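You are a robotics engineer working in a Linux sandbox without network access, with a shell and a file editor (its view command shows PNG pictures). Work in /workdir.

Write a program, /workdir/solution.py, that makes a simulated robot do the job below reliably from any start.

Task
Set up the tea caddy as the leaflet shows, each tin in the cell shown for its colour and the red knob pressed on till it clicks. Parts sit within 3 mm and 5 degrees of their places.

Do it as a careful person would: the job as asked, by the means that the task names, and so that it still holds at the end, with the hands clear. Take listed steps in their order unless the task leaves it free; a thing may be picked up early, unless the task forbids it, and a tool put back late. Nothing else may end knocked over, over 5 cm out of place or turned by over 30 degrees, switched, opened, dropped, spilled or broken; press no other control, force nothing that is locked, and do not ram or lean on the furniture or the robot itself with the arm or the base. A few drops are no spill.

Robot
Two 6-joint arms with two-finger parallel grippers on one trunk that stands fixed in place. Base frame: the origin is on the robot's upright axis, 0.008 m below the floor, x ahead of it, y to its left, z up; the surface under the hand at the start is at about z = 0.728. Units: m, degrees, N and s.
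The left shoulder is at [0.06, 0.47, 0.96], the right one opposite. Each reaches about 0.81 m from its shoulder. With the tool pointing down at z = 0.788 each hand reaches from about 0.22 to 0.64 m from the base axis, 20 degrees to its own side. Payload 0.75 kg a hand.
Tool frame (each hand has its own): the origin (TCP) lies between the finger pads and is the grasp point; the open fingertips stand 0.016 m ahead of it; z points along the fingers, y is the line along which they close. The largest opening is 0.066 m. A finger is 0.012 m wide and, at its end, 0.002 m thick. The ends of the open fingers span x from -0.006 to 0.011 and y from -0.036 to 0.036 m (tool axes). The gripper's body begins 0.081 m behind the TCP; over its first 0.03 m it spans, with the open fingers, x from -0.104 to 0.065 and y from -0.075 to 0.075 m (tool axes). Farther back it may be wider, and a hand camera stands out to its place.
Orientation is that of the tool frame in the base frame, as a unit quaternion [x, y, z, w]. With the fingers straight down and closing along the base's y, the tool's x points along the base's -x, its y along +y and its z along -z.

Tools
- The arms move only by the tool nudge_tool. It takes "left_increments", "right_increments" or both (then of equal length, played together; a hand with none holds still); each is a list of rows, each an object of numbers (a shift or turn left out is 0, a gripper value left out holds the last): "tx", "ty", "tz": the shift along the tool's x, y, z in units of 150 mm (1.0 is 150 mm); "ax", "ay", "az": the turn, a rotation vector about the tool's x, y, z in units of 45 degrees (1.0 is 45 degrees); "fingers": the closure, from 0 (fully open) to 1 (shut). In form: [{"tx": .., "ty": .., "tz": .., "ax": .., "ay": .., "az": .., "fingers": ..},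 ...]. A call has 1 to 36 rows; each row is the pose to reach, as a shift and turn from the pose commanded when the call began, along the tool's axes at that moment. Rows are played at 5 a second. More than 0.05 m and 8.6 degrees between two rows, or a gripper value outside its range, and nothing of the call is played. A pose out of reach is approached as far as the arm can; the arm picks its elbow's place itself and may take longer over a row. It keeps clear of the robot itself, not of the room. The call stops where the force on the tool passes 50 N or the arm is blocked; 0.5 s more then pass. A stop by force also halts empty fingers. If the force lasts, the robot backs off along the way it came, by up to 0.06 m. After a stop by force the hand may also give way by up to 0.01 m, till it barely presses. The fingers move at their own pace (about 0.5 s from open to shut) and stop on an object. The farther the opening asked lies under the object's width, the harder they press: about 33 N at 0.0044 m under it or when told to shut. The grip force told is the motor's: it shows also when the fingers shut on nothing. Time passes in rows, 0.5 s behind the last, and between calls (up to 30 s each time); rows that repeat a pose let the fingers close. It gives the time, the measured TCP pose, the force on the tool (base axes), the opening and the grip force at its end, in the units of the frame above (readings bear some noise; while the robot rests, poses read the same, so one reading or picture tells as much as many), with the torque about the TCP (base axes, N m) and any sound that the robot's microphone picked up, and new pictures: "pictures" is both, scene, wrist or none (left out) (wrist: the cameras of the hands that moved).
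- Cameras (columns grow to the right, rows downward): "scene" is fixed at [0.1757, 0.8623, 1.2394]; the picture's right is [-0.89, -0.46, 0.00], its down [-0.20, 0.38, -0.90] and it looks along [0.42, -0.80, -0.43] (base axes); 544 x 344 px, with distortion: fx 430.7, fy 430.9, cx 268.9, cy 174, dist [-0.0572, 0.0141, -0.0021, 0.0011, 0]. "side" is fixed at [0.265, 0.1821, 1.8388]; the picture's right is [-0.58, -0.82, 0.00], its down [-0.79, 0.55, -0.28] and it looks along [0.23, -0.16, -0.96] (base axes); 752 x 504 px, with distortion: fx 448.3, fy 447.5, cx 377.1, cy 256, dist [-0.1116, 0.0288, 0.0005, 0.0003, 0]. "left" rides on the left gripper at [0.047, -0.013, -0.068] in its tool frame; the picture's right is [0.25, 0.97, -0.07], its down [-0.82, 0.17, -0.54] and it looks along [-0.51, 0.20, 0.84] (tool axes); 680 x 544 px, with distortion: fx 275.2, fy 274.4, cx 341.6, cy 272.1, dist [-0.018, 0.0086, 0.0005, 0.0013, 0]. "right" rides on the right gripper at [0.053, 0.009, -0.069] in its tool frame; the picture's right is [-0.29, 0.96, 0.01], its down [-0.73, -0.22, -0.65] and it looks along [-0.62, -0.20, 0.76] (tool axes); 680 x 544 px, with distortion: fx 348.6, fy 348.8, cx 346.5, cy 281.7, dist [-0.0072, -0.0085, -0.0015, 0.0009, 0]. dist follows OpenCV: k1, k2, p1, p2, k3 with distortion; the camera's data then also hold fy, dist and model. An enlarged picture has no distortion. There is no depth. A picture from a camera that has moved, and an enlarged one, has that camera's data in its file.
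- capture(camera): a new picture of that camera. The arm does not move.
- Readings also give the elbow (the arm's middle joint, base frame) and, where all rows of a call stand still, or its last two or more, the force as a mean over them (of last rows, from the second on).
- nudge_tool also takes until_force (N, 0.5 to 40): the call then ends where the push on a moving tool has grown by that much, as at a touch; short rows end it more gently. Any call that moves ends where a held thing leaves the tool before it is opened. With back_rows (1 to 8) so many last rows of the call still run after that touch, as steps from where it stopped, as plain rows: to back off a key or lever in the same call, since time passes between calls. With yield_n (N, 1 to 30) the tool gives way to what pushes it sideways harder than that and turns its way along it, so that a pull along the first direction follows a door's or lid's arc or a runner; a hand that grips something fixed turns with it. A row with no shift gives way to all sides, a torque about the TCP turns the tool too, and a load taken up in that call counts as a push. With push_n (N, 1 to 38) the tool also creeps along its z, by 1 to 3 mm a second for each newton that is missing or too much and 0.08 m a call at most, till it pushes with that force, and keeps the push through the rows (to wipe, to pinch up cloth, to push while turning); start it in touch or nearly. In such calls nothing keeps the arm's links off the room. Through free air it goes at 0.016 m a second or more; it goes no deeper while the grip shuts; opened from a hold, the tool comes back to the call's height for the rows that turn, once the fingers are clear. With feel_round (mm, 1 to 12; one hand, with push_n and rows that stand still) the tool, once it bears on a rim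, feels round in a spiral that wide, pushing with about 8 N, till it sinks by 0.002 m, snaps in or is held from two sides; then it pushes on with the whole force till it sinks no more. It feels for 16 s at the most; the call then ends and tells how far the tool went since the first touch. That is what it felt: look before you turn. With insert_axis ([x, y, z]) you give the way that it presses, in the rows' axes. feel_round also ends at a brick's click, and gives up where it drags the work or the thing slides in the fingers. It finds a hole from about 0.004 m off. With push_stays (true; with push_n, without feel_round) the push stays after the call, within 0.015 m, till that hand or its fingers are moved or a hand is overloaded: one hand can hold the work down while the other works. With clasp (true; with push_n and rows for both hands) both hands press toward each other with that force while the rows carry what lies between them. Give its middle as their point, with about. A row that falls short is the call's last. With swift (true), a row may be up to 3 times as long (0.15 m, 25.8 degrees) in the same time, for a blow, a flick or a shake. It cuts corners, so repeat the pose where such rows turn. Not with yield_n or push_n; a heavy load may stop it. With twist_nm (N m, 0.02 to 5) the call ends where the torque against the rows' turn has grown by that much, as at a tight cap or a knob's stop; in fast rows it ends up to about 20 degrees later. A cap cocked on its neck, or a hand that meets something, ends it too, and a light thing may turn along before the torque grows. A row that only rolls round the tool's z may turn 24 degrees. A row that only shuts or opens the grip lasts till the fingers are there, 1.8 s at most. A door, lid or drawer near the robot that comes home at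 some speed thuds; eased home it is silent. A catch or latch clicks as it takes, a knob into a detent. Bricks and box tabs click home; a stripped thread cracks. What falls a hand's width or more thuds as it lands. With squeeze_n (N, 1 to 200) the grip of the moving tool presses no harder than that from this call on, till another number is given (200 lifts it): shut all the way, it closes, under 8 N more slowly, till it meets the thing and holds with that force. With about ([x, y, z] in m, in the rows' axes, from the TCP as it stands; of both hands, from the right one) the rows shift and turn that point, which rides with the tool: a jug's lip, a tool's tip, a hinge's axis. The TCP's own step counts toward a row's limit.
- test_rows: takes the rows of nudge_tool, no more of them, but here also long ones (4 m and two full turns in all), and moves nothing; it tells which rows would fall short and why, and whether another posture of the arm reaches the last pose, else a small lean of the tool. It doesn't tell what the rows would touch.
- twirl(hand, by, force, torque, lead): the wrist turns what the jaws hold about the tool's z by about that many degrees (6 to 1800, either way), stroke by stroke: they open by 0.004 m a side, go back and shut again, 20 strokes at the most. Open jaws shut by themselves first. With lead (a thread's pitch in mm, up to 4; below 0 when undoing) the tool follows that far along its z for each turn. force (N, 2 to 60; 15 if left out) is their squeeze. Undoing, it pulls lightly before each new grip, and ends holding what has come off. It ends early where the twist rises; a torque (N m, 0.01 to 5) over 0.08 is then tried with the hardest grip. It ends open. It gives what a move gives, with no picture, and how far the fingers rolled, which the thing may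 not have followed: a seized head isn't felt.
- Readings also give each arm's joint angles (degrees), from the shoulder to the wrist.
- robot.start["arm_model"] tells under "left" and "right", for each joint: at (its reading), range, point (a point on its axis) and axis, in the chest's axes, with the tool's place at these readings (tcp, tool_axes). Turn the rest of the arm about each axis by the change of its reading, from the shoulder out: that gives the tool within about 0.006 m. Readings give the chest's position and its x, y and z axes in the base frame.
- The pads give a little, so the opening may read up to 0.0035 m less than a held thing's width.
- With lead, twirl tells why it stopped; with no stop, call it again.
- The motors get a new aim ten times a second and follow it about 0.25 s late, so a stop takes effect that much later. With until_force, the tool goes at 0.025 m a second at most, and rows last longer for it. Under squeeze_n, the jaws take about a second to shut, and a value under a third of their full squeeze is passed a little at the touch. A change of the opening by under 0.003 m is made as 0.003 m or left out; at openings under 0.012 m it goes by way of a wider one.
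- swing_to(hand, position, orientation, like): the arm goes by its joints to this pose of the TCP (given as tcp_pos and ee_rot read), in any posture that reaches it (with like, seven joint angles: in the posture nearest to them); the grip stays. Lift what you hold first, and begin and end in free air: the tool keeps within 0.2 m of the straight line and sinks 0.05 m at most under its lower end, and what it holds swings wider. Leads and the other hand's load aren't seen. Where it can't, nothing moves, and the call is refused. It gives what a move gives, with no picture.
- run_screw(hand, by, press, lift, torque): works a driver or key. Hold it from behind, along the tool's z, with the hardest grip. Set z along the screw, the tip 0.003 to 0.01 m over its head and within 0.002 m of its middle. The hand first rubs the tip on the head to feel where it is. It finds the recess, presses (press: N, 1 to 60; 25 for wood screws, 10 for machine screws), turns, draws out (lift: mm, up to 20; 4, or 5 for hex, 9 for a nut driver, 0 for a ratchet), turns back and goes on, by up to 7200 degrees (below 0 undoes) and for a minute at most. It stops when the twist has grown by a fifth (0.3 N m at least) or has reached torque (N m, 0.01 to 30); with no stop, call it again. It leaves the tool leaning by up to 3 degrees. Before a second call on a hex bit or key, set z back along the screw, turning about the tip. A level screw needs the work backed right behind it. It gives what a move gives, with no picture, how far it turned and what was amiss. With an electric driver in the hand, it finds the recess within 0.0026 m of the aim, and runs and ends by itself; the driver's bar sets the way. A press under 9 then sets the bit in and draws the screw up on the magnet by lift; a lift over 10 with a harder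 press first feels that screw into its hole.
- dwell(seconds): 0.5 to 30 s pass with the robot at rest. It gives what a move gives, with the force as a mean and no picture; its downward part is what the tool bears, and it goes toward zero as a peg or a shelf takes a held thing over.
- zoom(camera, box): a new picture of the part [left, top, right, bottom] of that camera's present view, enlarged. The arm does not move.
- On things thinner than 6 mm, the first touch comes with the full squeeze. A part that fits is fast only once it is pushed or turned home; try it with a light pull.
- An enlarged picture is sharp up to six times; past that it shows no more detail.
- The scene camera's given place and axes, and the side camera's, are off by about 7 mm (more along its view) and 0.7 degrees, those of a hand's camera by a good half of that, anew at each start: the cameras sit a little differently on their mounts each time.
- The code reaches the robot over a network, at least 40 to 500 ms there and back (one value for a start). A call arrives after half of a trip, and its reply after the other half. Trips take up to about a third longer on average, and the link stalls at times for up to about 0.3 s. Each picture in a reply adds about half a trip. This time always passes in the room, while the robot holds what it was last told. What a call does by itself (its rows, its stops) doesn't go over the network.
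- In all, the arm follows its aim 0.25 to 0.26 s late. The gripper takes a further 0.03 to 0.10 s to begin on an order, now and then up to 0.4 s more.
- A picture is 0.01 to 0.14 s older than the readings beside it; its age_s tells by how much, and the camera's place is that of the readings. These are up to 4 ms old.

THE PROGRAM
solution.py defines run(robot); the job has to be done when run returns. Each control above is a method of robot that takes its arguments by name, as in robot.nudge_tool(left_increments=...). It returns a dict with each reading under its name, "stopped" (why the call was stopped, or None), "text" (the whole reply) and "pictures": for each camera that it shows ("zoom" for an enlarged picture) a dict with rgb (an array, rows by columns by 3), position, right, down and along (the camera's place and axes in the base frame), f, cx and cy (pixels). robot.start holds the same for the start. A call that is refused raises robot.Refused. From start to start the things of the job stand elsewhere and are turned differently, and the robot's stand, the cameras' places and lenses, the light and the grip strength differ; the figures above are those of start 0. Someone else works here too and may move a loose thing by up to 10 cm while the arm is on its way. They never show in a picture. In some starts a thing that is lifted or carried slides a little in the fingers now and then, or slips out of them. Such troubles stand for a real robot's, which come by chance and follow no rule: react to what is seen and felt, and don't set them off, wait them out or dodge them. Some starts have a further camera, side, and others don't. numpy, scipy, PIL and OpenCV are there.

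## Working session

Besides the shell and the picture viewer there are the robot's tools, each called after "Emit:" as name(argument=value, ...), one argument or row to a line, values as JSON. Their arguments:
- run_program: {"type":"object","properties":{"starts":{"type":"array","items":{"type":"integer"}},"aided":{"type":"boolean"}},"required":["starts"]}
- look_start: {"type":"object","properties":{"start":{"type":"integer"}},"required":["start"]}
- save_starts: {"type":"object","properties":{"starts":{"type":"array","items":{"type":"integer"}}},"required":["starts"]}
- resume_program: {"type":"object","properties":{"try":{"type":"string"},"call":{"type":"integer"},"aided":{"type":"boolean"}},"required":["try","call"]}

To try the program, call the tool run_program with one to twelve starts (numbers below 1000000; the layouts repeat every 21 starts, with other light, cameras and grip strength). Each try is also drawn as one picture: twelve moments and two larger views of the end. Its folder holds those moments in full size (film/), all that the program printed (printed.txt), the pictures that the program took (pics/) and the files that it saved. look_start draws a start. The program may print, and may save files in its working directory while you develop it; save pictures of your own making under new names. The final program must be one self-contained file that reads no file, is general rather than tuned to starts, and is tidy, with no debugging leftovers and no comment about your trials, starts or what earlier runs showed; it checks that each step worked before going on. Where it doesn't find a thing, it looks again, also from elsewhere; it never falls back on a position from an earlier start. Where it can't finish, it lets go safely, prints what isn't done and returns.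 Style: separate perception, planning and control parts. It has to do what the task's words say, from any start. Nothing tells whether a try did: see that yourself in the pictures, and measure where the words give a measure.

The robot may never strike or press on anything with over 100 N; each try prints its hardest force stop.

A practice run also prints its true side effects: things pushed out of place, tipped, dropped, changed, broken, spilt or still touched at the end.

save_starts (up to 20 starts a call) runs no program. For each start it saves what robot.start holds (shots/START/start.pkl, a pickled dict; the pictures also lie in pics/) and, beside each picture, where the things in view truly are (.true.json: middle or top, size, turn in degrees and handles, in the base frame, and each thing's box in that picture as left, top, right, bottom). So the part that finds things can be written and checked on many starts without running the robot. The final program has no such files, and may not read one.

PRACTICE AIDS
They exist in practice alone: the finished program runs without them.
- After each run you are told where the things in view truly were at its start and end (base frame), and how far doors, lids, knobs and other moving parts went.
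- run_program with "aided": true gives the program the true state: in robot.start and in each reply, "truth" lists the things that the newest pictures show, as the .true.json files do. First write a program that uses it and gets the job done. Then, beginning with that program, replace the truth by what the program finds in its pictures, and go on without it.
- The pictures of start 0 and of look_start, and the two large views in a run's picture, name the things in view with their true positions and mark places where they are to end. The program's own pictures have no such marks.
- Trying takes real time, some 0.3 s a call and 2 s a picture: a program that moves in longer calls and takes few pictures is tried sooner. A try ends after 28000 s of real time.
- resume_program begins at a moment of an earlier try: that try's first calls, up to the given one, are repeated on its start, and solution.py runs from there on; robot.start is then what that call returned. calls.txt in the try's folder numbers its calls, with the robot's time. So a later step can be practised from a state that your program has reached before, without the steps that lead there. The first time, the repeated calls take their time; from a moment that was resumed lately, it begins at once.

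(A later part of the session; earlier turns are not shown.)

```bash
cd /workdir && cat src/h_planning.py
```

```text
# =============================================================================
# Planning: grips, viewpoints and routes that keep clear of everything
# =============================================================================

class Obstacles:
    def __init__(self, bodies, floor):
        self.bodies, self.floor = bodies, floor
        self.skins = [body.outside(body.shape.skin) for body in bodies]
        self.lo, self.hi = (np.reshape([f(skin, axis=0) for skin in self.skins], (-1, 3)) for f in (np.min, np.max))

    def gap(self, bodies, most):
        """The least distance between the bodies and the obstacles, counted up to `most`."""
        for body in bodies:
            skin = body.outside(body.shape.skin)
            lo, hi = skin.min(0) - most, skin.max(0) + most
            most = min(most, skin[:, 2].min() - self.floor)
            for k in np.flatnonzero(np.all((self.lo < hi) & (self.hi > lo), axis=1)):
                mine = skin[np.all((skin > self.lo[k] - most) & (skin < self.hi[k] + most), axis=1)]
                theirs = self.skins[k][np.all((self.skins[k] > lo) & (self.skins[k] < hi), axis=1)]
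                most = min(self.bodies[k].distance(mine).min(initial=most), body.distance(theirs).min(initial=most))
                if most < -2 * MM:
                    return float(most)
        return float(most)


def pinch(point, azimuth, lean):
    """The tool's pose when it pinches a point from above, leaning along the azimuth."""
    R = turn(Z * azimuth * DEG) @ turn(Y * (180 - lean) * DEG)
    return pose(R, point - R @ PINCH)


def spun(T, count=24):
    return [T @ pose(turn(Z * 2 * np.pi * k / count)) for k in range(count)]


class Station:
    """Where a part is taken or left: its equally good poses, the hand's way out, and the fingers' opening."""

    def __init__(self, poses, way_out, width, ignore=(), crowd=()):
        self.poses, self.way_out, self.width, self.ignore, self.crowd = poses, way_out, width, ignore, crowd


class Planner:
    def __init__(self, world, arms):
        self.world, self.arms = world, arms

    def obstacles(self, arm=None, ignore=(), crowd=()):
        """All things but those in this arm's hand; with an arm, also the other arm."""
        bodies = [b for b in self.world.known if b not in ignore and not (arm and b.rides_on(arm.tool))]
        others = [b for other in self.arms if arm and other is not arm for b in other.bodies]
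        return Obstacles([*bodies, *others, *crowd, self.world.trunk], self.world.floor)

    @staticmethod
    def ghost(arm, T, width=None):
        return Limb(arm.chain, arm.chain.readings_for(T), arm.width if width is None else width)

    def _best_stand(self, arm, grip, station, obstacles, bound):
        """The cheapest of a station's poses for this grip, if one costs less than the bound."""
        options = []
        for T in station.poses:
            strain = arm.chain.strain(T @ grip)
            if strain <= 1:
                strain = max(strain, arm.chain.strain(shift(station.way_out) @ T @ grip))
            if strain <= 1:
                options.append((0.5 * strain ** 2 + 0.03 * abs(arm.chain.solve(T @ grip)[5])
                                + 0.3 * (1 + (T @ grip)[2, 2]), T))
        best = None
        for cost, T in sorted(options, key=lambda option: option[0]):
            if cost >= bound:
                break
            gap = 10 * MM
            for share in (0, 0.4, 1):
                gap = obstacles.gap(self.ghost(arm, shift(share * station.way_out) @ T @ grip, station.width).outer, gap)
                total = cost + ((10 * MM - gap) / (6 * MM)) ** 3 if gap > -2 * MM else np.inf
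                if total >= bound:
                    break
            else:
                bound, best = total, T
        return bound, best

    def choose(self, arm, part, grips, stations, bound=20.0):
        """The best of the (cost, grip) pairs: its whole cost, the grip and the part's pose at each station."""
        obstacles = [self.obstacles(None, (part, *station.ignore), station.crowd) for station in stations]
        best = None
        for cost, grip in sorted(grips, key=lambda option: option[0]):
            poses = []
            while cost < bound and len(poses) < len(stations):
                more, T = self._best_stand(arm, grip, stations[len(poses)], obstacles[len(poses)], bound - cost)
                cost = np.inf if T is None else cost + more
                poses.append(T)
            if cost < bound:
                bound, best = cost, (cost, grip, poses)
        return best

    def _waypoints(self, chain, corners):
        """Joint readings, a row apart, along straight lines in joint space."""
        path = [corners[0]]
        for a, b in zip(corners, corners[1:]):
            poses = [chain.forward(q) for q in np.linspace(a, b, 7)]
            steps = np.array([difference(A, B) for A, B in zip(poses, poses[1:])])
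            rows = max(6 * np.linalg.norm(steps[:, :3], axis=1).max() / 0.03,
                       6 * np.linalg.norm(steps[:, 3:], axis=1).max() / (6.5 * DEG), np.abs(b - a).max() / (8 * DEG))
            path += list(np.linspace(a, b, int(np.ceil(rows - 0.01)) + 1)[1:])
        return path

    def route(self, arm, goal, width=None):
        """A path to the goal: straight if that is free, else raised and drawn in toward the shoulder."""
        chain, obstacles = arm.chain, self.obstacles(arm)
        ghost = Limb(chain, arm.q, max(arm.width, width or 0))
        load = [b.copy_at(b.local, ghost.tool) for b in self.world.known if b.parent is arm.tool]

        def gap(q):
            ghost.q = q
            ghost.place()
            return obstacles.gap(load + ghost.outer, 25 * MM)

        def lifted(q, rise, draw):
            T = shift(rise * Z) @ chain.forward(q)
            w = chain.wrist(T)
            out = min(max(norm(w[:2]) - draw, min(norm(w[:2]), 0.3)), np.sqrt(max(REACH ** 2 - w[2] ** 2, 0.04)))
            q = chain.solve(shift((out / norm(w[:2]) - 1) * w * (1, 1, 0)) @ T)
            return np.clip(q, chain.limits[:, 0] + 4 * DEG, chain.limits[:, 1] - 4 * DEG)

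        start, end = arm.q, chain.readings_for(goal)
        ends = [(chain.forward(q)[:3, 3], gap(q) - 2 * MM) for q in (start, end)]
        if ends[1][1] < -3 * MM:
            return None
        top = max(p[2] for p, _ in ends)
        legs = [(start, ends[0][0], 0.4), (start, ends[0][0], 1), (end, ends[1][0], 1), (end, ends[1][0], 0.4)]
        ways = [[]] + [[lifted(q, share * max(top + rise - p[2], 0), draw * (share == 1)) for q, p, share in legs]
                       for draw in (0, 0.12) for rise in (-0.12, -0.06, 0, 0.04, 0.08, 0.13, 0.2)]
        best, most, least = None, -np.inf, min(5 * MM, *(g for _, g in ends))
        for corners in ways:
            path, spare = self._waypoints(chain, [start, *corners, end]), 0
            for q in path[1:-1]:
                found = gap(q)
                need = min(22 * MM, *(g + 0.15 * norm(ghost.tool.p - p) for p, g in ends))
                spare = min(spare, found - need)
                if spare <= most or found < least:
                    break
            else:
                best, most = path[1:] or path, spare
                if spare == 0:
                    break
        return best

    @staticmethod
    def gaze(chain, eye, target, roll):
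        """The tool's pose with its camera at eye and the target just beyond the fingertips in the picture."""
        sight, wanted = unit(PINCH + 11 * MM * X - chain.mount[:3, 3]), unit(np.subtract(target, eye))
        out = np.subtract(eye, chain.shoulder)
        R = turn(Z * (np.arctan2(out[1], out[0]) + roll * DEG)) @ turn(Y * np.pi)
        R = turn(unit(np.cross(R @ sight, wanted)) * np.arccos(np.clip(R @ sight @ wanted, -1, 1))) @ R
        return pose(R, eye - R @ chain.mount[:3, 3])

    def viewpoints(self, arm, points, distance, elevation, crowd=(), ignore=()):
        """Tool poses from which this arm sees the points, the best first. crowd: bodies that will be near."""
        chain, target = arm.chain, points.mean(0)
        things = [b for b in self.world.known if b not in ignore and not b.rides_on(arm.tool)] + list(crowd)
        obstacles, options = Obstacles(things + [self.world.trunk], self.world.floor), []
        for azimuth, rise, far in itertools.product(range(0, 360, 20), (-12, 0, 12, 24), (1, 1.25, 1.6)):
            eye = target + far * distance * turn(Z * azimuth * DEG) @ turn(-Y * (elevation + rise) * DEG) @ X
            if norm(eye - chain.shoulder) > REACH + 0.12:
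                continue
            cost = 4 * np.mean(first_hits(eye, points, things)[0] < 1) + abs(rise) / 24 + 2 * (far - 1)
            for roll in range(-120, 121, 40):
                T = self.gaze(chain, eye, target, roll)
                if chain.strain(T) < 0.7:
                    options.append((cost + 0.25 * np.abs(chain.solve(T) - arm.q).max(), T))
        for _, T in sorted(options, key=lambda option: option[0]):
            if obstacles.gap(self.ghost(arm, T, OPENING).outer, 40 * MM) > 35 * MM:
                yield T


# Camera places (left arm; mirrored for the right), points looked at, the hand's roll and opening.
SURVEY = [((0.36, 0.42, 1.20), (0.50, 0.38), 0, 66), ((0.48, 0.34, 1.20), (0.62, 0.28), 70, 66),
          ((0.46, 0.24, 1.12), (0.60, 0.02), -50, 48), ((0.39, 0.14, 1.10), (0.62, 0.00), 30, 66),
          ((0.32, 0.08, 1.08), (0.62, 0.00), 80, 30), ((0.27, 0.22, 1.21), (0.48, 0.04), -10, 66),
          ((0.30, 0.30, 1.08), (0.62, 0.02), 0, 48)]


def work_place(planner, caddy):
    """A pose of the caddy in which both hands can work on it from above."""
    world, small, places = planner.world, planner.world.small, []
    rest = planner.obstacles(ignore=[caddy, *small])
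    rest.floor = 0
    for x, y, yaw in itertools.product(np.arange(0.265, 0.34, 0.01), np.arange(-0.02, 0.07, 0.02), (-100, -90, -80)):
        ghost = caddy.copy_at(pose(turn(Z * yaw * DEG), (x, y, world.table)))
        gap = rest.gap([ghost], 50 * MM)
        near = [b for b in small if ghost.distance(b.outside(b.shape.skin)).min() < 20 * MM]
        if gap > 8 * MM:
            places.append((((50 * MM - gap) / (20 * MM)) ** 2 + len(near) + ((y - 0.02) / 0.04) ** 2
                           + ((x - 0.29) / 0.04) ** 2 + abs(yaw + 90) / 20, ghost.T))
    if not places:
        raise Trouble("there is no room for the caddy")
    return min(places, key=lambda place: place[0])[1]


def plan_carry(planner, caddy, goal):
    """The caddy's poses on a way over all things, and each hand's grip; None if a hand can't manage."""
    obstacles = planner.obstacles(ignore=planner.world.group(caddy))

    def height(T):
        clear = (h for h in np.arange(20, 130, 5) * MM if obstacles.gap([caddy.copy_at(shift(h * Z) @ T)], 15 * MM) > 14 * MM)
        return next(clear, 130 * MM)

    flat = [between(caddy.T, goal, share) for share in np.linspace(0, 1, 12)]
    heights, grips = list(map(height, flat[1:-1])), {}
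    way = [shift(max(heights[max(k - 3, 0):k + 2]) * Z) @ T for k, T in enumerate(flat)]
    for arm in planner.arms:
        bound = 20.0
        for cost, grip in post_grips(caddy, -arm.chain.side):
            thickness = (POST if abs(grip[0, 1]) > 0.5 else 43.8) * MM * caddy.scale
            ends = [Station([T], -55 * MM * (T @ grip)[:3, 2], min(thickness + 24 * MM, OPENING)) for T in (caddy.T, goal)]
            joints = np.array([arm.chain.solve(T @ grip) for T in way])
            if np.abs(np.diff(joints, axis=0)).max() < 25 * DEG:
                plan = planner.choose(arm, caddy, [(cost, grip)], ends + [Station([T], 0 * Z, thickness) for T in way[::2]], bound)
                if plan:
                    bound, grips[arm] = plan[0], (grip, ends[0], thickness)
    return (way, grips) if len(grips) == 2 else None


def plan_drawing_near(planner, caddy):
    """A one-handed slide after which both hands reach the caddy's posts better."""
    obstacles = planner.obstacles(ignore=planner.world.group(caddy))
    obstacles.floor, options = 0, []
    for x, y, yaw in itertools.product(np.arange(-0.12, 0.03, 0.02), np.arange(-0.12, 0.13, 0.02), (-10, 0, 10)):
        ghost = caddy.copy_at(shift((x, y, 0)) @ caddy.T @ pose(turn(Z * yaw * DEG)))
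        reach = max(norm(ghost.at(-arm.chain.side * LENGTH, 0, HOLE) - arm.chain.shoulder) for arm in planner.arms)
        options.append((reach + 0.1 * np.hypot(x, y) + abs(yaw) * MM, ghost.T))
    room = min(obstacles.gap([caddy], 12 * MM) - 2 * MM, 10 * MM)
    for _, goal in sorted(options, key=lambda option: option[0]):
        if obstacles.gap([caddy.copy_at(between(caddy.T, goal, share)) for share in (1, 0.75, 0.5, 0.25)], 12 * MM) > room:
            moves = [move for move in (plan_slide(planner, arm, caddy, goal) for arm in planner.arms) if move]
            if moves:
                return min(moves, key=lambda move: move.cost)
    raise Trouble("the hands can't reach the caddy")


def post_grips(caddy, end):
    x = end * (LENGTH + POST / 2) * MM * caddy.scale
    return [((lean / 35) ** 2 + 0.3 * (azimuth % 180 == 0), pinch(np.array([x, 0, 118 * MM * caddy.scale]), azimuth, lean))
            for azimuth in (0, 90, 180, 270) for lean in range(-70, 71, 7)]


def grips_on(part):
    """The ways to hold a part, as pairs of a cost and the tool's pose in the part's frame."""
    top = part.shape.vertices[:, 2].max() * part.scale
    if part.shape in (TIN, KNOB):
        depth = (18 if part.shape is TIN else 11) * MM
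        return [((lean / 35) ** 2, pinch((top - depth) * Z, 0, lean)) for lean in range(-84, 85, 7)]
    places = {SHORT: (-19, 19, -30, 30, -40, 40), LONG: (-19, 19, -30, 30), CARD: (0, -25, 25)}[part.shape]
    return [(abs(x) / 40 + (lean / 30) ** 2 + 0.2 * (x * np.cos(azimuth * DEG) < 0),
             pinch(np.array([x * MM, 0, top - 14 * MM]), azimuth, lean))
            for x in places for azimuth in (0, 180) for lean in range(-56, 57, 8)]


def thickness_of(part):
    return {TIN: 2 * TIN_RADIUS, KNOB: 2 * KNOB_RADIUS, ROD: 2 * ROD_RADIUS, RACK: 12, CADDY: 10}.get(part.shape, PLATE) * MM * part.scale


def twins(part, T):
    """The poses in which a part looks the same as at T."""
    return spun(T, 24 if isinstance(part.shape, Turned) else 1 if part.shape is CARD else 2)


def source_of(part):
    rise, room = {LONG: (85, 8), TIN: (45, 22), KNOB: (45, 24), ROD: (45, 20)}.get(part.shape, (40, 8))
    if part.parent is not None and part.parent.shape is CADDY:
        rise, room = 65, 8
    return Station(twins(part, part.T), rise * MM * Z, min(thickness_of(part) + room * MM, OPENING))


class Move:
    """A planned pick and place."""

    def __init__(self, arm, part, stations, plan):
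        self.arm, self.part, self.source, self.target = arm, part, stations[0], stations[-1]
        self.cost, self.grip, self.poses = plan


def plan_move(planner, arm, part, target, bound=20.0, grips=None):
    """A move of the part to the target; a part that is in the hand keeps its grip."""
    if arm.held is part:
        stations, grips = [target], [(0, inverse(part.local))]
    else:
        stations, grips = [source_of(part), target], grips or grips_on(part)
    plan = planner.choose(arm, part, grips, stations, bound)
    return plan and Move(arm, part, stations, plan)


def free_spots(planner, part, arms, avoid=()):
    """Places on the table that these arms reach and that leave room round the part, the best first."""
    world = planner.world
    grid = np.array([(x, y, world.table + 15 * MM) for x in np.arange(0.3, 0.63, 0.02) for y in np.arange(-0.5, 0.2, 0.02)])
    others = [b for b in [*world.known, *avoid] if b is not part and b.parent is None]
    room = np.min([np.linalg.norm((grid[:, None] - b.outside(b.shape.skin))[..., :2], axis=2).min(1) for b in others], axis=0)
    reach = np.max([np.linalg.norm((grid - arm.chain.shoulder)[:, :2], axis=1) for arm in arms], axis=0)
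    cost = (np.maximum(0.1 - room, 0) / 0.03) ** 2 + (np.maximum(np.abs(reach - 0.46) - 0.08, 0) / 0.05) ** 2
    cost += np.linalg.norm(grid - part.p, axis=1) + 100 * (room < 0.045)
    while cost.min() < 100:
        spot = grid[np.argmin(cost)]
        yield shift((*spot[:2], world.table))
        cost += 100 * (np.linalg.norm(grid - spot, axis=1) < 0.05)


def parking_moves(planner, arm, part, arms, avoid=(), count=6):
    """Moves that stand the part on a free spot."""
    for spot in itertools.islice(free_spots(planner, part, arms, avoid), count):
        move = plan_move(planner, arm, part, Station(spun(spot), 45 * MM * Z, min(thickness_of(part) + 20 * MM, OPENING)), 9)
        if move:
            yield move


def plan_handover(planner, giver, taker, part, target):
    """The giver's move to the spot from which the taker can best bring the part to the target."""
    def cost(move):
        stand = part.T, part.parent
        part.put(move.poses[-1])
        onward = plan_move(planner, taker, part, target, 10)
        part.put(*stand)
        return move.cost + 2 * onward.cost if onward else np.inf

    return min(parking_moves(planner, giver, part, planner.arms, count=14), key=cost, default=None)


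def plan_access(planner, arm, part, arms, avoid=()):
    """A move that parks the part, or else one of the loose things that keep the hand from it."""
    small = [b for b in planner.world.small if b is not part and not arm.held]
    lane = [part.copy_at(shift(part.p + far * unit((arm.chain.shoulder - part.p) * (1, 1, 0))))
            for far in (0, 0.06, 0.12, 0.18)]
    move = next(parking_moves(planner, arm, part, arms, avoid), None)
    for other in sorted(small, key=lambda b: norm(b.p - lane[1].p))[:3]:
        move = move or next(parking_moves(planner, arm, other, [arm], [*avoid, *lane]), None)
    if move is None:
        raise Trouble(f"the {arm.name} hand can't get at the {part.name}")
    return move


def plan_slide(planner, arm, body, goal):
    """A grip on a rail of the rack or a wall of the caddy by which it can be slid to the goal."""
    if body.shape is RACK:
        holds, azimuths = itertools.product((-35, 35), (-60, -20, 20, 60), [16]), (90, 270)
    else:
        holds, azimuths = itertools.product((-97, -32, 32, 97), (5 - WIDTH, WIDTH - 5), [RIM - 14]), (0, 180)
        holds = [hold for hold in holds if hold[1] < 0 or abs(hold[0]) > 70]
    grips = [((lean / 35) ** 2 + norm(hold[:2]) / 40, pinch(np.array(hold) * MM * body.scale, azimuth, lean))
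             for hold in holds for azimuth in azimuths for lean in range(-64, 65, 8)]
    stations = [Station([body.T], 45 * MM * Z, 30 * MM), Station([goal], 45 * MM * Z, 30 * MM, planner.world.group(body))]
    plan = planner.choose(arm, body, grips, stations)
    return plan and Move(arm, body, stations, plan)


def nearer_rack(planner, arm, rack, plate, target):
    """The nearest pose of the rack from which the hand can take this plate."""
    stand = rack.T
    for far in np.arange(0.02, 0.15, 0.01):
        goal = shift(far * unit((arm.chain.shoulder - plate.p) * (1, 1, 0))) @ stand
        rack.put(goal)
        move = plan_move(planner, arm, plate, target, 8)
        easy = move and arm.chain.strain(shift(move.source.way_out) @ move.poses[0] @ move.grip) < 0.8
        rack.put(stand)
        if easy:
            return goal
    raise Trouble(f"no grip for the {plate.name}")


def rod_seat(caddy, out=0.0):
    """The rod's pose in the caddy when it is drawn out by so many nominal mm."""
    return pose(turn(-Y * np.pi / 2), np.array([LENGTH + POST + ROD_HEAD + out, 0, HOLE]) * MM * caddy.scale)


def plan_threading(planner, caddy, rod):
    """The right hand's move through the first post, and the left hand's from there through the second."""
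    left, right = planner.arms

    def grips(z, sign):
        return [(((lean - 22) / 15) ** 2, pinch(z * MM * rod.scale * Z, 0, side * (90 + sign * lean)))
                for side in (-1, 1) for lean in range(8, 44, 7)]

    def out(distance):
        return distance * MM * caddy.scale * caddy.T[:3, 0]

    width = thickness_of(rod) + 20 * MM
    for hold in [rod.inside(apply(right.tool.T, PINCH))[2] / MM] if right.held else (122, 140, 105):
        halfway = hold - ROD_HEAD + 28
        target = Station(spun(caddy.T @ rod_seat(caddy, halfway)), out(ROD_LENGTH + 10 - halfway), width)
        first = plan_move(planner, right, rod, target, grips=grips(hold, 1))
        if first:
            crowd = planner.ghost(right, first.poses[-1] @ first.grip, width).bodies
            stations = [Station(spun(caddy.T @ rod_seat(caddy)), out(halfway), width, crowd=crowd)]
            plan = planner.choose(left, rod, grips(ROD_LENGTH - 68, -1), stations)
            if plan:
                return first, Move(left, rod, stations, plan)
    raise Trouble("no grip for the rod")


def plan_rod_home(planner, caddy, rod):
    """The left hand's move that takes the rod home along its axis, without spinning it."""
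    home = caddy.T @ rod_seat(caddy)
    home = home @ pose(turn(Z * yaw_of(inverse(home) @ rod.T)))
    return Move(planner.arms[0], rod, [Station([home], 0 * Z, thickness_of(rod) + 20 * MM)], (0, inverse(rod.local), [home]))


def pressing_room():
    """A pressing hand's aim lies nearer to the trunk than the hand, and the robot keeps that aim off its trunk."""
    return [Body("trunk", TRUNK, "grey", shift(35 * MM * X))]


def plan_touch(planner, arm, part, z, facing):
    """How the fingertips get onto the end face of a round part that lies at z and faces up or down its axis."""
    point = (z * part.scale + facing * 2.2) * MM * Z
    grips = [((lean / 20) ** 2, pinch(point, 0, 90 - 90 * facing + lean)) for lean in range(-40, 41, 10)]
    stations = [Station(spun(part.T), facing * 35 * MM * part.T[:3, 2], 8 * MM, crowd=pressing_room())]
    plan = planner.choose(arm, part, grips, stations)
    if plan is None:
        raise Trouble(f"the {arm.name} hand can't press on the {part.name}")
    return Move(arm, part, stations, plan)
```

```bash
cd /workdir && cat src/i_control.py src/j_skills.py
```

```text
# =============================================================================
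# Control: moving soft joints that have friction
# =============================================================================

FRICTION = np.array([0.24, 0.6, 0.36, 0.12, 0.04, 0.25]) * DEG   # how far a joint trails its aim
DROOP = np.array([0, 2.3, 1.7, 0, 0, 0]) * DEG                   # per metre of the weight's lever
FINEST = np.array([0.05, 0.07, 0.1, 0.1, 0, 0.15]) * DEG         # smaller corrections are left out
STIFFNESS = np.array([43, 265, 227, 78, 37, 10.4])                # N m per radian
LEARNING = np.array([0.5, 0.6, 0.5, 0.3, 0.2, 0.3])
MOST_ROWS = 36


class Stopped(Trouble):
    """The robot ended a move early."""


def row_between(A, B):
    step = difference(A, B) / np.repeat([0.15, 45 * DEG], 3)
    return dict(zip(("tx", "ty", "tz", "ax", "ay", "az"), map(float, step)))


class Arm(Limb):
    """A limb with its motors' aim, and the leads of that aim at which each joint starts to move."""

    def __init__(self, name, start):
        chain = Chain(name, start)
        super().__init__(chain, chain.read(start), start[name + "_gripper_width"])
        self.name, self.held, self.exit = name, None, None
        self.aim, self.heading = self.neutral(self.q), np.zeros(6)
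        self.forget_leads()

    def forget_leads(self):
        self.leads = {sign: sign * FRICTION for sign in (-1, 1)}

    def grips(self, thickness):
        return max(thickness - 5 * MM, 1.2 * MM) < self.width < thickness + 4 * MM

    def neutral(self, q):
        return q - DROOP * self.chain.levers(q)

    def slack_aim(self):
        return self.neutral(self.q) + (self.leads[1] + self.leads[-1]) / 2

    def pressing_aim(self, force, point=PINCH, q=None):
        """The aim at which the tool, with the joints at q, presses with this force."""
        q = self.q if q is None else q
        bend = self.chain.jacobian(q + self.chain.error(q), point)[:3].T @ force / STIFFNESS
        slack = (self.leads[1] - self.leads[-1]) / 2
        return self.neutral(q) + self.leads[-1] + slack + bend + np.clip(2 * bend, -slack, slack)

    def adopt_trim(self):
        self.trim = inverse(self.chain.forward(self.q + self.chain.error(self.q))) @ self.tool.local

    def line(self, goal, step=6 * MM):
        """Joint readings along the straight way to the goal."""
        poses = [T @ inverse(self.trim) for T in steps_between(self.tool.T, goal, step)]
        if self.chain.strain(poses[-1]) > 1.25:
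            raise Trouble(f"the {self.name} hand can't reach its place")
        return [self.chain.readings_for(T) for T in poses]

    def aims_for(self, path):
        """The motors' aims that draw the joints along a path of readings; the first takes up the slack."""
        aims, aim, resting = [], self.aim, self.q
        self.heading = np.zeros(6)
        for q in path:
            moves = np.abs(q - resting) > FINEST
            lead = np.where(q > resting, self.leads[1], self.leads[-1])
            if not aims:
                aims.append(np.where(moves & ((q > resting) != (aim > self.neutral(resting) + lead)),
                                     self.neutral(resting) + lead, aim))
            self.heading = np.where(moves, np.sign(q - resting), self.heading)
            aim, resting = np.where(moves, self.neutral(q) + lead, aim), np.where(moves, q, resting)
            aims.append(aim)
        return aims

    def learn(self):
        """After a move through free air, correct the leads by those that the joints needed."""
        expected = np.where(self.heading > 0, self.leads[1], self.leads[-1])
        surprise = np.clip(self.aim - self.neutral(self.q) - expected, -DEG, DEG) * np.abs(self.heading) * LEARNING
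        for sign in (-1, 1):
            self.leads[sign] = self.leads[sign] + surprise * np.where(self.heading == sign, 1, [0.4] * 3 + [1] * 3)
        width = np.clip(self.leads[1] - self.leads[-1], FRICTION, 3.5 * FRICTION)
        middle = np.clip((self.leads[1] + self.leads[-1]) / 2, -2 * DEG, 2 * DEG)
        self.leads = {sign: middle + sign * width / 2 for sign in (-1, 1)}


class Rig:
    """Both arms, and all the calls that move them."""

    def __init__(self, robot):
        self.robot, self.reply, self.clicks = robot, robot.start, 0
        self.arms = self.left, self.right = [Arm(name, robot.start) for name in ("left", "right")]

    def other(self, arm):
        return self.right if arm is self.left else self.left

    def _call(self, control, **arguments):
        try:
            self.reply = reply = control(**arguments)
        except self.robot.Refused as refusal:
            raise Stopped(str(refusal)) from refusal
        self.clicks += any(sound in reply["text"] for sound in ("snap", "click"))
        for arm in self.arms:
            arm.q, arm.width = arm.chain.read(reply), reply[arm.name + "_gripper_width"]
            arm.place()

    def reset_aim(self, arm, aim=None):
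        """Give the arm an absolute aim, so that later rows count from a known pose."""
        aim = arm.slack_aim() if aim is None else aim
        T = arm.chain.forward(aim)
        self._call(self.robot.swing_to, hand=arm.name, position=T[:3, 3].tolist(),
                   orientation=Rotation.from_matrix(T[:3, :3]).as_quat().tolist(),
                   like=list(map(float, self.reply[arm.name + "_joint angles"])))
        arm.aim = aim

    def play(self, aims, widths=None):
        """Send each arm's aims as rows, with the fingers' opening where one is given."""
        count = max(map(len, aims.values()))
        for first in range(0, count, MOST_ROWS):
            rows, ends = {}, {}
            for arm, path in aims.items():
                part = [path[min(k, len(path) - 1)] for k in range(first, min(first + MOST_ROWS, count))]
                grip = {"fingers": float(np.clip(1 - widths[arm] / OPENING, 0, 1))} if arm in (widths or {}) else {}
                origin, ends[arm] = arm.chain.forward(arm.aim), part[-1]
                rows[arm.name + "_increments"] = [{**row_between(origin, arm.chain.forward(q)), **grip} for q in part]
            self._call(self.robot.nudge_tool, **rows)
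            for arm, aim in ends.items():
                arm.aim = aim
            why = self.reply["stopped"] or ("out of reach" in self.reply["text"] and "a pose was out of reach")
            if why:
                for arm in aims:
                    self.reset_aim(arm)
                raise Stopped(why)

    def follow(self, paths, widths=None):
        """Move through free air along paths of joint readings."""
        self.play({arm: arm.aims_for(path) for arm, path in paths.items()}, widths)
        for arm in paths:
            arm.learn()

    def settle(self, arm, goal, within=1.2 * MM, points=PINCH, step=6 * MM, tries=6):
        """Go straight to the goal, and correct until the given points of the tool are there."""
        for _ in range(tries):
            if np.linalg.norm(apply(goal, points) - apply(arm.tool.T, points), axis=-1).max() < within and \
                    norm(difference(goal, arm.tool.T)[3:]) < 0.8 * DEG:
                return
            self.follow({arm: arm.line(goal, step)})

    def feed(self, arm, goal, way, point=PINCH, force=3.0, stride=12 * MM):
        """Advance along `way` to the goal in growing steps, pressing with the force (N) on whatever blocks.

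        Returns the distance that is left.
        """
        def miss():
            return apply(goal, point) - apply(arm.tool.T, point)

        step, stalls, aside = 4 * MM, 0, np.zeros(3)
        while miss() @ way > MM and stalls < 2:
            before = miss() @ way
            aimed = max(before - step, 0)
            self.play({arm: arm.aims_for(arm.line(shift(aside - aimed * way) @ goal, 5 * MM))})
            left = miss() @ way
            if left - aimed < min(2.5 * MM, max(0.6 * (before - aimed), MM)):
                step, stalls = min(1.5 * step, stride), 0
                aside = np.clip(aside + 0.35 * (miss() - left * way), -2 * MM, 2 * MM)
            else:
                self.play({arm: [arm.pressing_aim(force * (1 + stalls / 2) * way, point)] * 2})
                step, stalls = 3 * MM, stalls + 1 + (aimed == 0) if before - miss() @ way < 1.5 * MM else 0
        return miss() @ way

    def grip(self, widths):
        self.play({arm: [arm.aim] * 2 for arm in widths}, widths)

    def relax(self, *arms):
        """Stop pressing: bring the aim back to where the joints stand."""
        self.ease({arm: arm.slack_aim() for arm in arms})

    def ease(self, aims):
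        rows = int(max(np.abs(aim - arm.aim).max() for arm, aim in aims.items()) / DEG) + 2
        self.play({arm: list(np.linspace(arm.aim, aim, rows + 1)[1:]) for arm, aim in aims.items()})


# =============================================================================
# Skills: looking, taking and leaving, each checked as it goes
# =============================================================================

# How far things may be off from where they are thought to be.
STANDING = spreads((3, 3, 1), (0.3, 0.3, 1))
STANDING_ROUND = spreads((3, 3, 1), (0.3, 0.3, 0))
LYING_ROUND = spreads(3, (1, 1, 0))
SLOTTED = spreads((2.5, 1.5, 1.5), (1.5, 0.5, 1))
IN_HAND = spreads((2, 0.4, 2), (1.2, 2.5, 1))
SEATED = spreads((0.8, 0.6, 2.5), (0.5, 1.5, 0.4))
IN_CELL = spreads((2, 2, 0.5), (0.2, 0.2, 0))
THREADED = spreads((0.4, 0.4, 3), (0.08, 0.08, 0))
PUSHED = spreads((2, 2, 0.2), (0.02, 0.02, 0.8))


def resting_spread(part):
    if isinstance(part.shape, Turned):
        return STANDING_ROUND if part.T[2, 2] > 0.9 else LYING_ROUND
    return STANDING if part.parent is None else SLOTTED


class Skills:
    def __init__(self, robot):
        self.rig, self.world = Rig(robot), World()
        self.left, self.right = self.arms = self.rig.arms
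        self.eyes = Eyes(robot, self.world, self.arms)
        self.planner = Planner(self.world, self.arms)

    # ---- moving about ----

    def move_by(self, arm, way):
        self.rig.follow({arm: arm.line(shift(way) @ arm.tool.T, 8 * MM)})

    def withdraw(self, arm):
        """Leave the work by the way that the hand came in."""
        if arm.exit:
            (direction, point), arm.exit = arm.exit, None
            distance = (point - arm.tool.p) @ direction
            while distance > 3 * MM and arm.chain.strain(shift(distance * direction) @ arm.tool.T) > 1.2:
                distance -= 5 * MM
            if distance > 3 * MM:
                self.move_by(arm, distance * direction)

    def back_off(self, arm, distance):
        arm.exit = -arm.tool.T[:3, 2], apply(arm.tool.T, -distance * Z)
        self.withdraw(arm)

    def travel(self, arm, goal, width=None, make_way=True):
        self.withdraw(arm)
        path, other = self.planner.route(arm, goal, width), self.rig.other(arm)
        if path is None and make_way and not other.held:
            self.retire(other, make_way=False)
            path = self.planner.route(arm, goal, width)
        if path is None:
            raise Trouble(f"no free way for the {arm.name} hand")
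        arm.trim = pose()
        self.rig.follow({arm: path}, None if width is None else {arm: width})

    def hover(self, arm, T, way_out, width=None):
        """Travel to where the straight way in to the tool pose T begins."""
        self.travel(arm, shift(way_out) @ T, width)
        arm.exit = unit(way_out), T[:3, 3] + way_out

    def look_from(self, arm, eye, target, roll=0, width=OPENING, make_way=True):
        """Aim the camera at a spot on the table; places are those for the left arm, mirrored for the right."""
        mirror = np.array([1, arm.chain.side, 1])
        T = self.planner.gaze(arm.chain, mirror * eye, mirror * (*target, self.world.table), roll * arm.chain.side)
        self.travel(arm, T, width, make_way)

    def retire(self, arm, make_way=True):
        self.look_from(arm, (0.30, 0.36, 1.13), (0.42, 0.25), 0, None, make_way)

    # ---- keeping track of things ----

    def watch(self, arm, points, distance=0.24, elevation=35, crowd=(), ignore=(), away_from=()):
        """Put the arm's camera where it sees the points, and not near any of the places away_from."""
        poses = (T for T in self.planner.viewpoints(arm, points, distance, elevation, crowd, ignore)
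                 if all(norm((T @ arm.chain.mount)[:3, 3] - eye) > 0.13 for eye in away_from))
        for T in itertools.islice(poses, 12):
            if self.planner.route(arm, T, OPENING) is not None:
                self.travel(arm, T, OPENING)
                return True
        return False

    def review(self, suspect):
        """Look at all that is near a thing's last place from several sides, and search for what has gone."""
        world, views = self.world, []
        spot = np.array([*suspect.outside(suspect.shape.centre)[:2], world.table])
        points = spot + corners((-0.05, -0.05, 0.09), (0.05, 0.05, 0.12))
        free = sorted((arm for arm in self.arms if not arm.held), key=lambda arm: norm(arm.chain.shoulder - spot))
        for reach, arm in zip((0.17, 0.3, 0.5), itertools.cycle(free)):
            if len(free) == 2:
                self.retire(self.rig.other(arm))
            for _ in range(3):
                if self.watch(arm, points, 0.3, 58, self.rig.other(arm).bodies, away_from=[view.camera.p for view in views]):
                    views.append(self.eyes.shot(arm).view)
            near = [b for b in world.known if b.parent is None and b is not world.rest and b.distance(spot[None])[0] < 0.15]
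            for body in self.eyes.gone(views, near, update=True):
                world.lose(body)
            if suspect.parent and not world.missing and self.eyes.gone(views, [suspect]):
                world.lose(suspect)
            if views and world.missing:
                find_lost(Search(views, world, spot, (reach, reach)), world)
            if views and not world.missing:
                return
        if world.missing:
            raise Unseen(world.missing[0])

    def in_hand(self, arm):
        return spread_about(arm.held, arm.tool.T @ shift(PINCH), IN_HAND)

    def track_held(self, arm, views, others, optional=(), looseness=1.0):
        """Pictures tell the tilt of a tin or the knob only roughly, so only a clear swivel counts."""
        part, before = arm.held, arm.held.local
        self.eyes.track(views, {**others, part: looseness * self.in_hand(arm)}, optional)
        if part.shape in (TIN, KNOB) and norm(difference(before, part.local)[3:]) < 4.5 * DEG:
            top = part.shape.vertices[:, 2].max() * part.scale * Z
            part.local = shift(apply(part.local, top) - apply(before, top)) @ before

    def check_hold(self, arm):
        """The fingers' opening tells whether the part is between them."""
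        part = arm.held
        if not arm.grips(thickness_of(part)):
            arm.held = None
            self.world.lose(part)
            raise Unseen(part)

    # ---- taking and leaving parts ----

    def reach_for(self, arm, part, grip, station, spread):
        self.hover(arm, part.T @ grip, station.way_out, station.width)
        views = self.eyes.views(arm)
        self.eyes.track(views, {part: spread})
        for body in self.eyes.gone(views, [b for b in self.world.small if b is not part and norm(b.p - part.p) < 0.2]):
            raise Unseen(body)
        self.rig.settle(arm, shift(station.way_out) @ part.T @ grip, 3 * MM)
        self.rig.settle(arm, part.T @ grip, 2 * MM)
        self.eyes.track(self.eyes.views(arm), {part: 0.4 * spread})
        self.rig.settle(arm, part.T @ grip, 1.2 * MM)

    def take(self, arm, part, grip):
        self.rig.grip({arm: 0})
        if not arm.grips(thickness_of(part)):
            self.let_go(arm, min(arm.width + 8 * MM, OPENING))
            raise Unseen(part)
        off = difference(pose(), inverse(arm.tool.T) @ part.T @ grip) * (1, 0, 1, 0, 1, 0)
        part.put(arm.tool.T @ twist(off) @ inverse(grip), arm.tool)
        arm.held = part

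    def let_go(self, arm, width, onto=None):
        if arm.held:
            arm.held.put(arm.held.T, onto)
        arm.held = None
        self.rig.grip({arm: width})
        self.rig.reset_aim(arm, arm.aim)

    def pick(self, move):
        arm, part = move.arm, move.part
        if arm.held is not part:
            part.put(move.poses[0], part.parent)
            self.reach_for(arm, part, move.grip, move.source, resting_spread(part))
            self.take(arm, part, move.grip)

    def fetch(self, move):
        """Take the part, unless it is in the hand, and hold it where its way in begins."""
        arm = move.arm
        self.pick(move)
        self.withdraw(arm)
        self.check_hold(arm)
        self.hover(arm, move.poses[-1] @ inverse(move.part.local), move.target.way_out)
        self.check_hold(arm)

    def park(self, move):
        """Stand a tin or the knob on a free spot."""
        arm, part = move.arm, move.part
        self.fetch(move)
        self.track_held(arm, self.eyes.views(arm), {}, [part])
        goal = move.poses[-1] @ inverse(part.local)
        self.rig.settle(arm, shift(6 * MM * Z) @ goal, 3 * MM)
        self.rig.feed(arm, shift(-2 * MM * Z) @ goal, -Z, force=2.0)
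        self.rig.relax(arm)
        self.let_go(arm, move.target.width)
        part.put(shift((*part.p[:2], self.world.table)))
        self.withdraw(arm)
        self.eyes.track(self.eyes.views(arm), {part: STANDING_ROUND})

    def slide(self, arm, body, goal):
        """Draw the rack or the caddy over the table."""
        move, height = plan_slide(self.planner, arm, body, goal), body.p[2]
        if move is None:
            raise Trouble(f"no grip on the {body.name}")
        self.pick(move)
        try:
            self.rig.play({arm: arm.aims_for(arm.line(goal @ inverse(body.local), 3 * MM))})
        finally:
            self.rig.relax(arm)
            self.let_go(arm, move.target.width)
            body.put(pose(turn(Z * yaw_of(body.T)), (*body.p[:2], height)))
        self.withdraw(arm)
        self.eyes.track(self.eyes.views(arm), {body: 2 * STANDING})

    def carry(self, caddy, way, grips):
        """Both hands take the caddy by its posts."""
        rig = self.rig
        for arm, (grip, station, _) in grips.items():
            self.reach_for(arm, caddy, grip, station, STANDING)
        rig.grip({arm: 0 for arm in self.arms})
        holds = {arm: inverse(caddy.T) @ arm.tool.T for arm in self.arms}

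        def held():
            return [arm for arm, (_, _, thickness) in grips.items() if arm.grips(thickness)]

        try:
            for leg in (way[:1], way[:1], way[1:6], way[6:], [shift((caddy.p[2] + 8 * MM - way[-1][2, 3]) * Z) @ way[-1]]):
                if len(held()) < 2:
                    raise Unseen(caddy)
                poses = [T for A, B in zip([caddy.T, *leg], leg) for T in steps_between(A, B, 14 * MM)]
                rig.follow({arm: [arm.chain.readings_for(T @ hold @ inverse(arm.trim)) for T in poses]
                            for arm, hold in holds.items()})
                caddy.put(leg[-1])
        finally:
            caddy.put(shift((self.world.table - caddy.p[2]) * Z) @ caddy.T)
            for arm in self.arms:
                arm.forget_leads()
            if held():
                rig.play({arm: arm.aims_for(arm.line(shift(-2 * MM * Z) @ caddy.T @ holds[arm], 3 * MM)) for arm in held()})
            for arm, (_, station, _) in grips.items():
                self.let_go(arm, station.width)
                self.back_off(arm, 55 * MM)
        self.eyes.track(self.eyes.views(self.left) + self.eyes.views(self.right), {caddy: STANDING})
```

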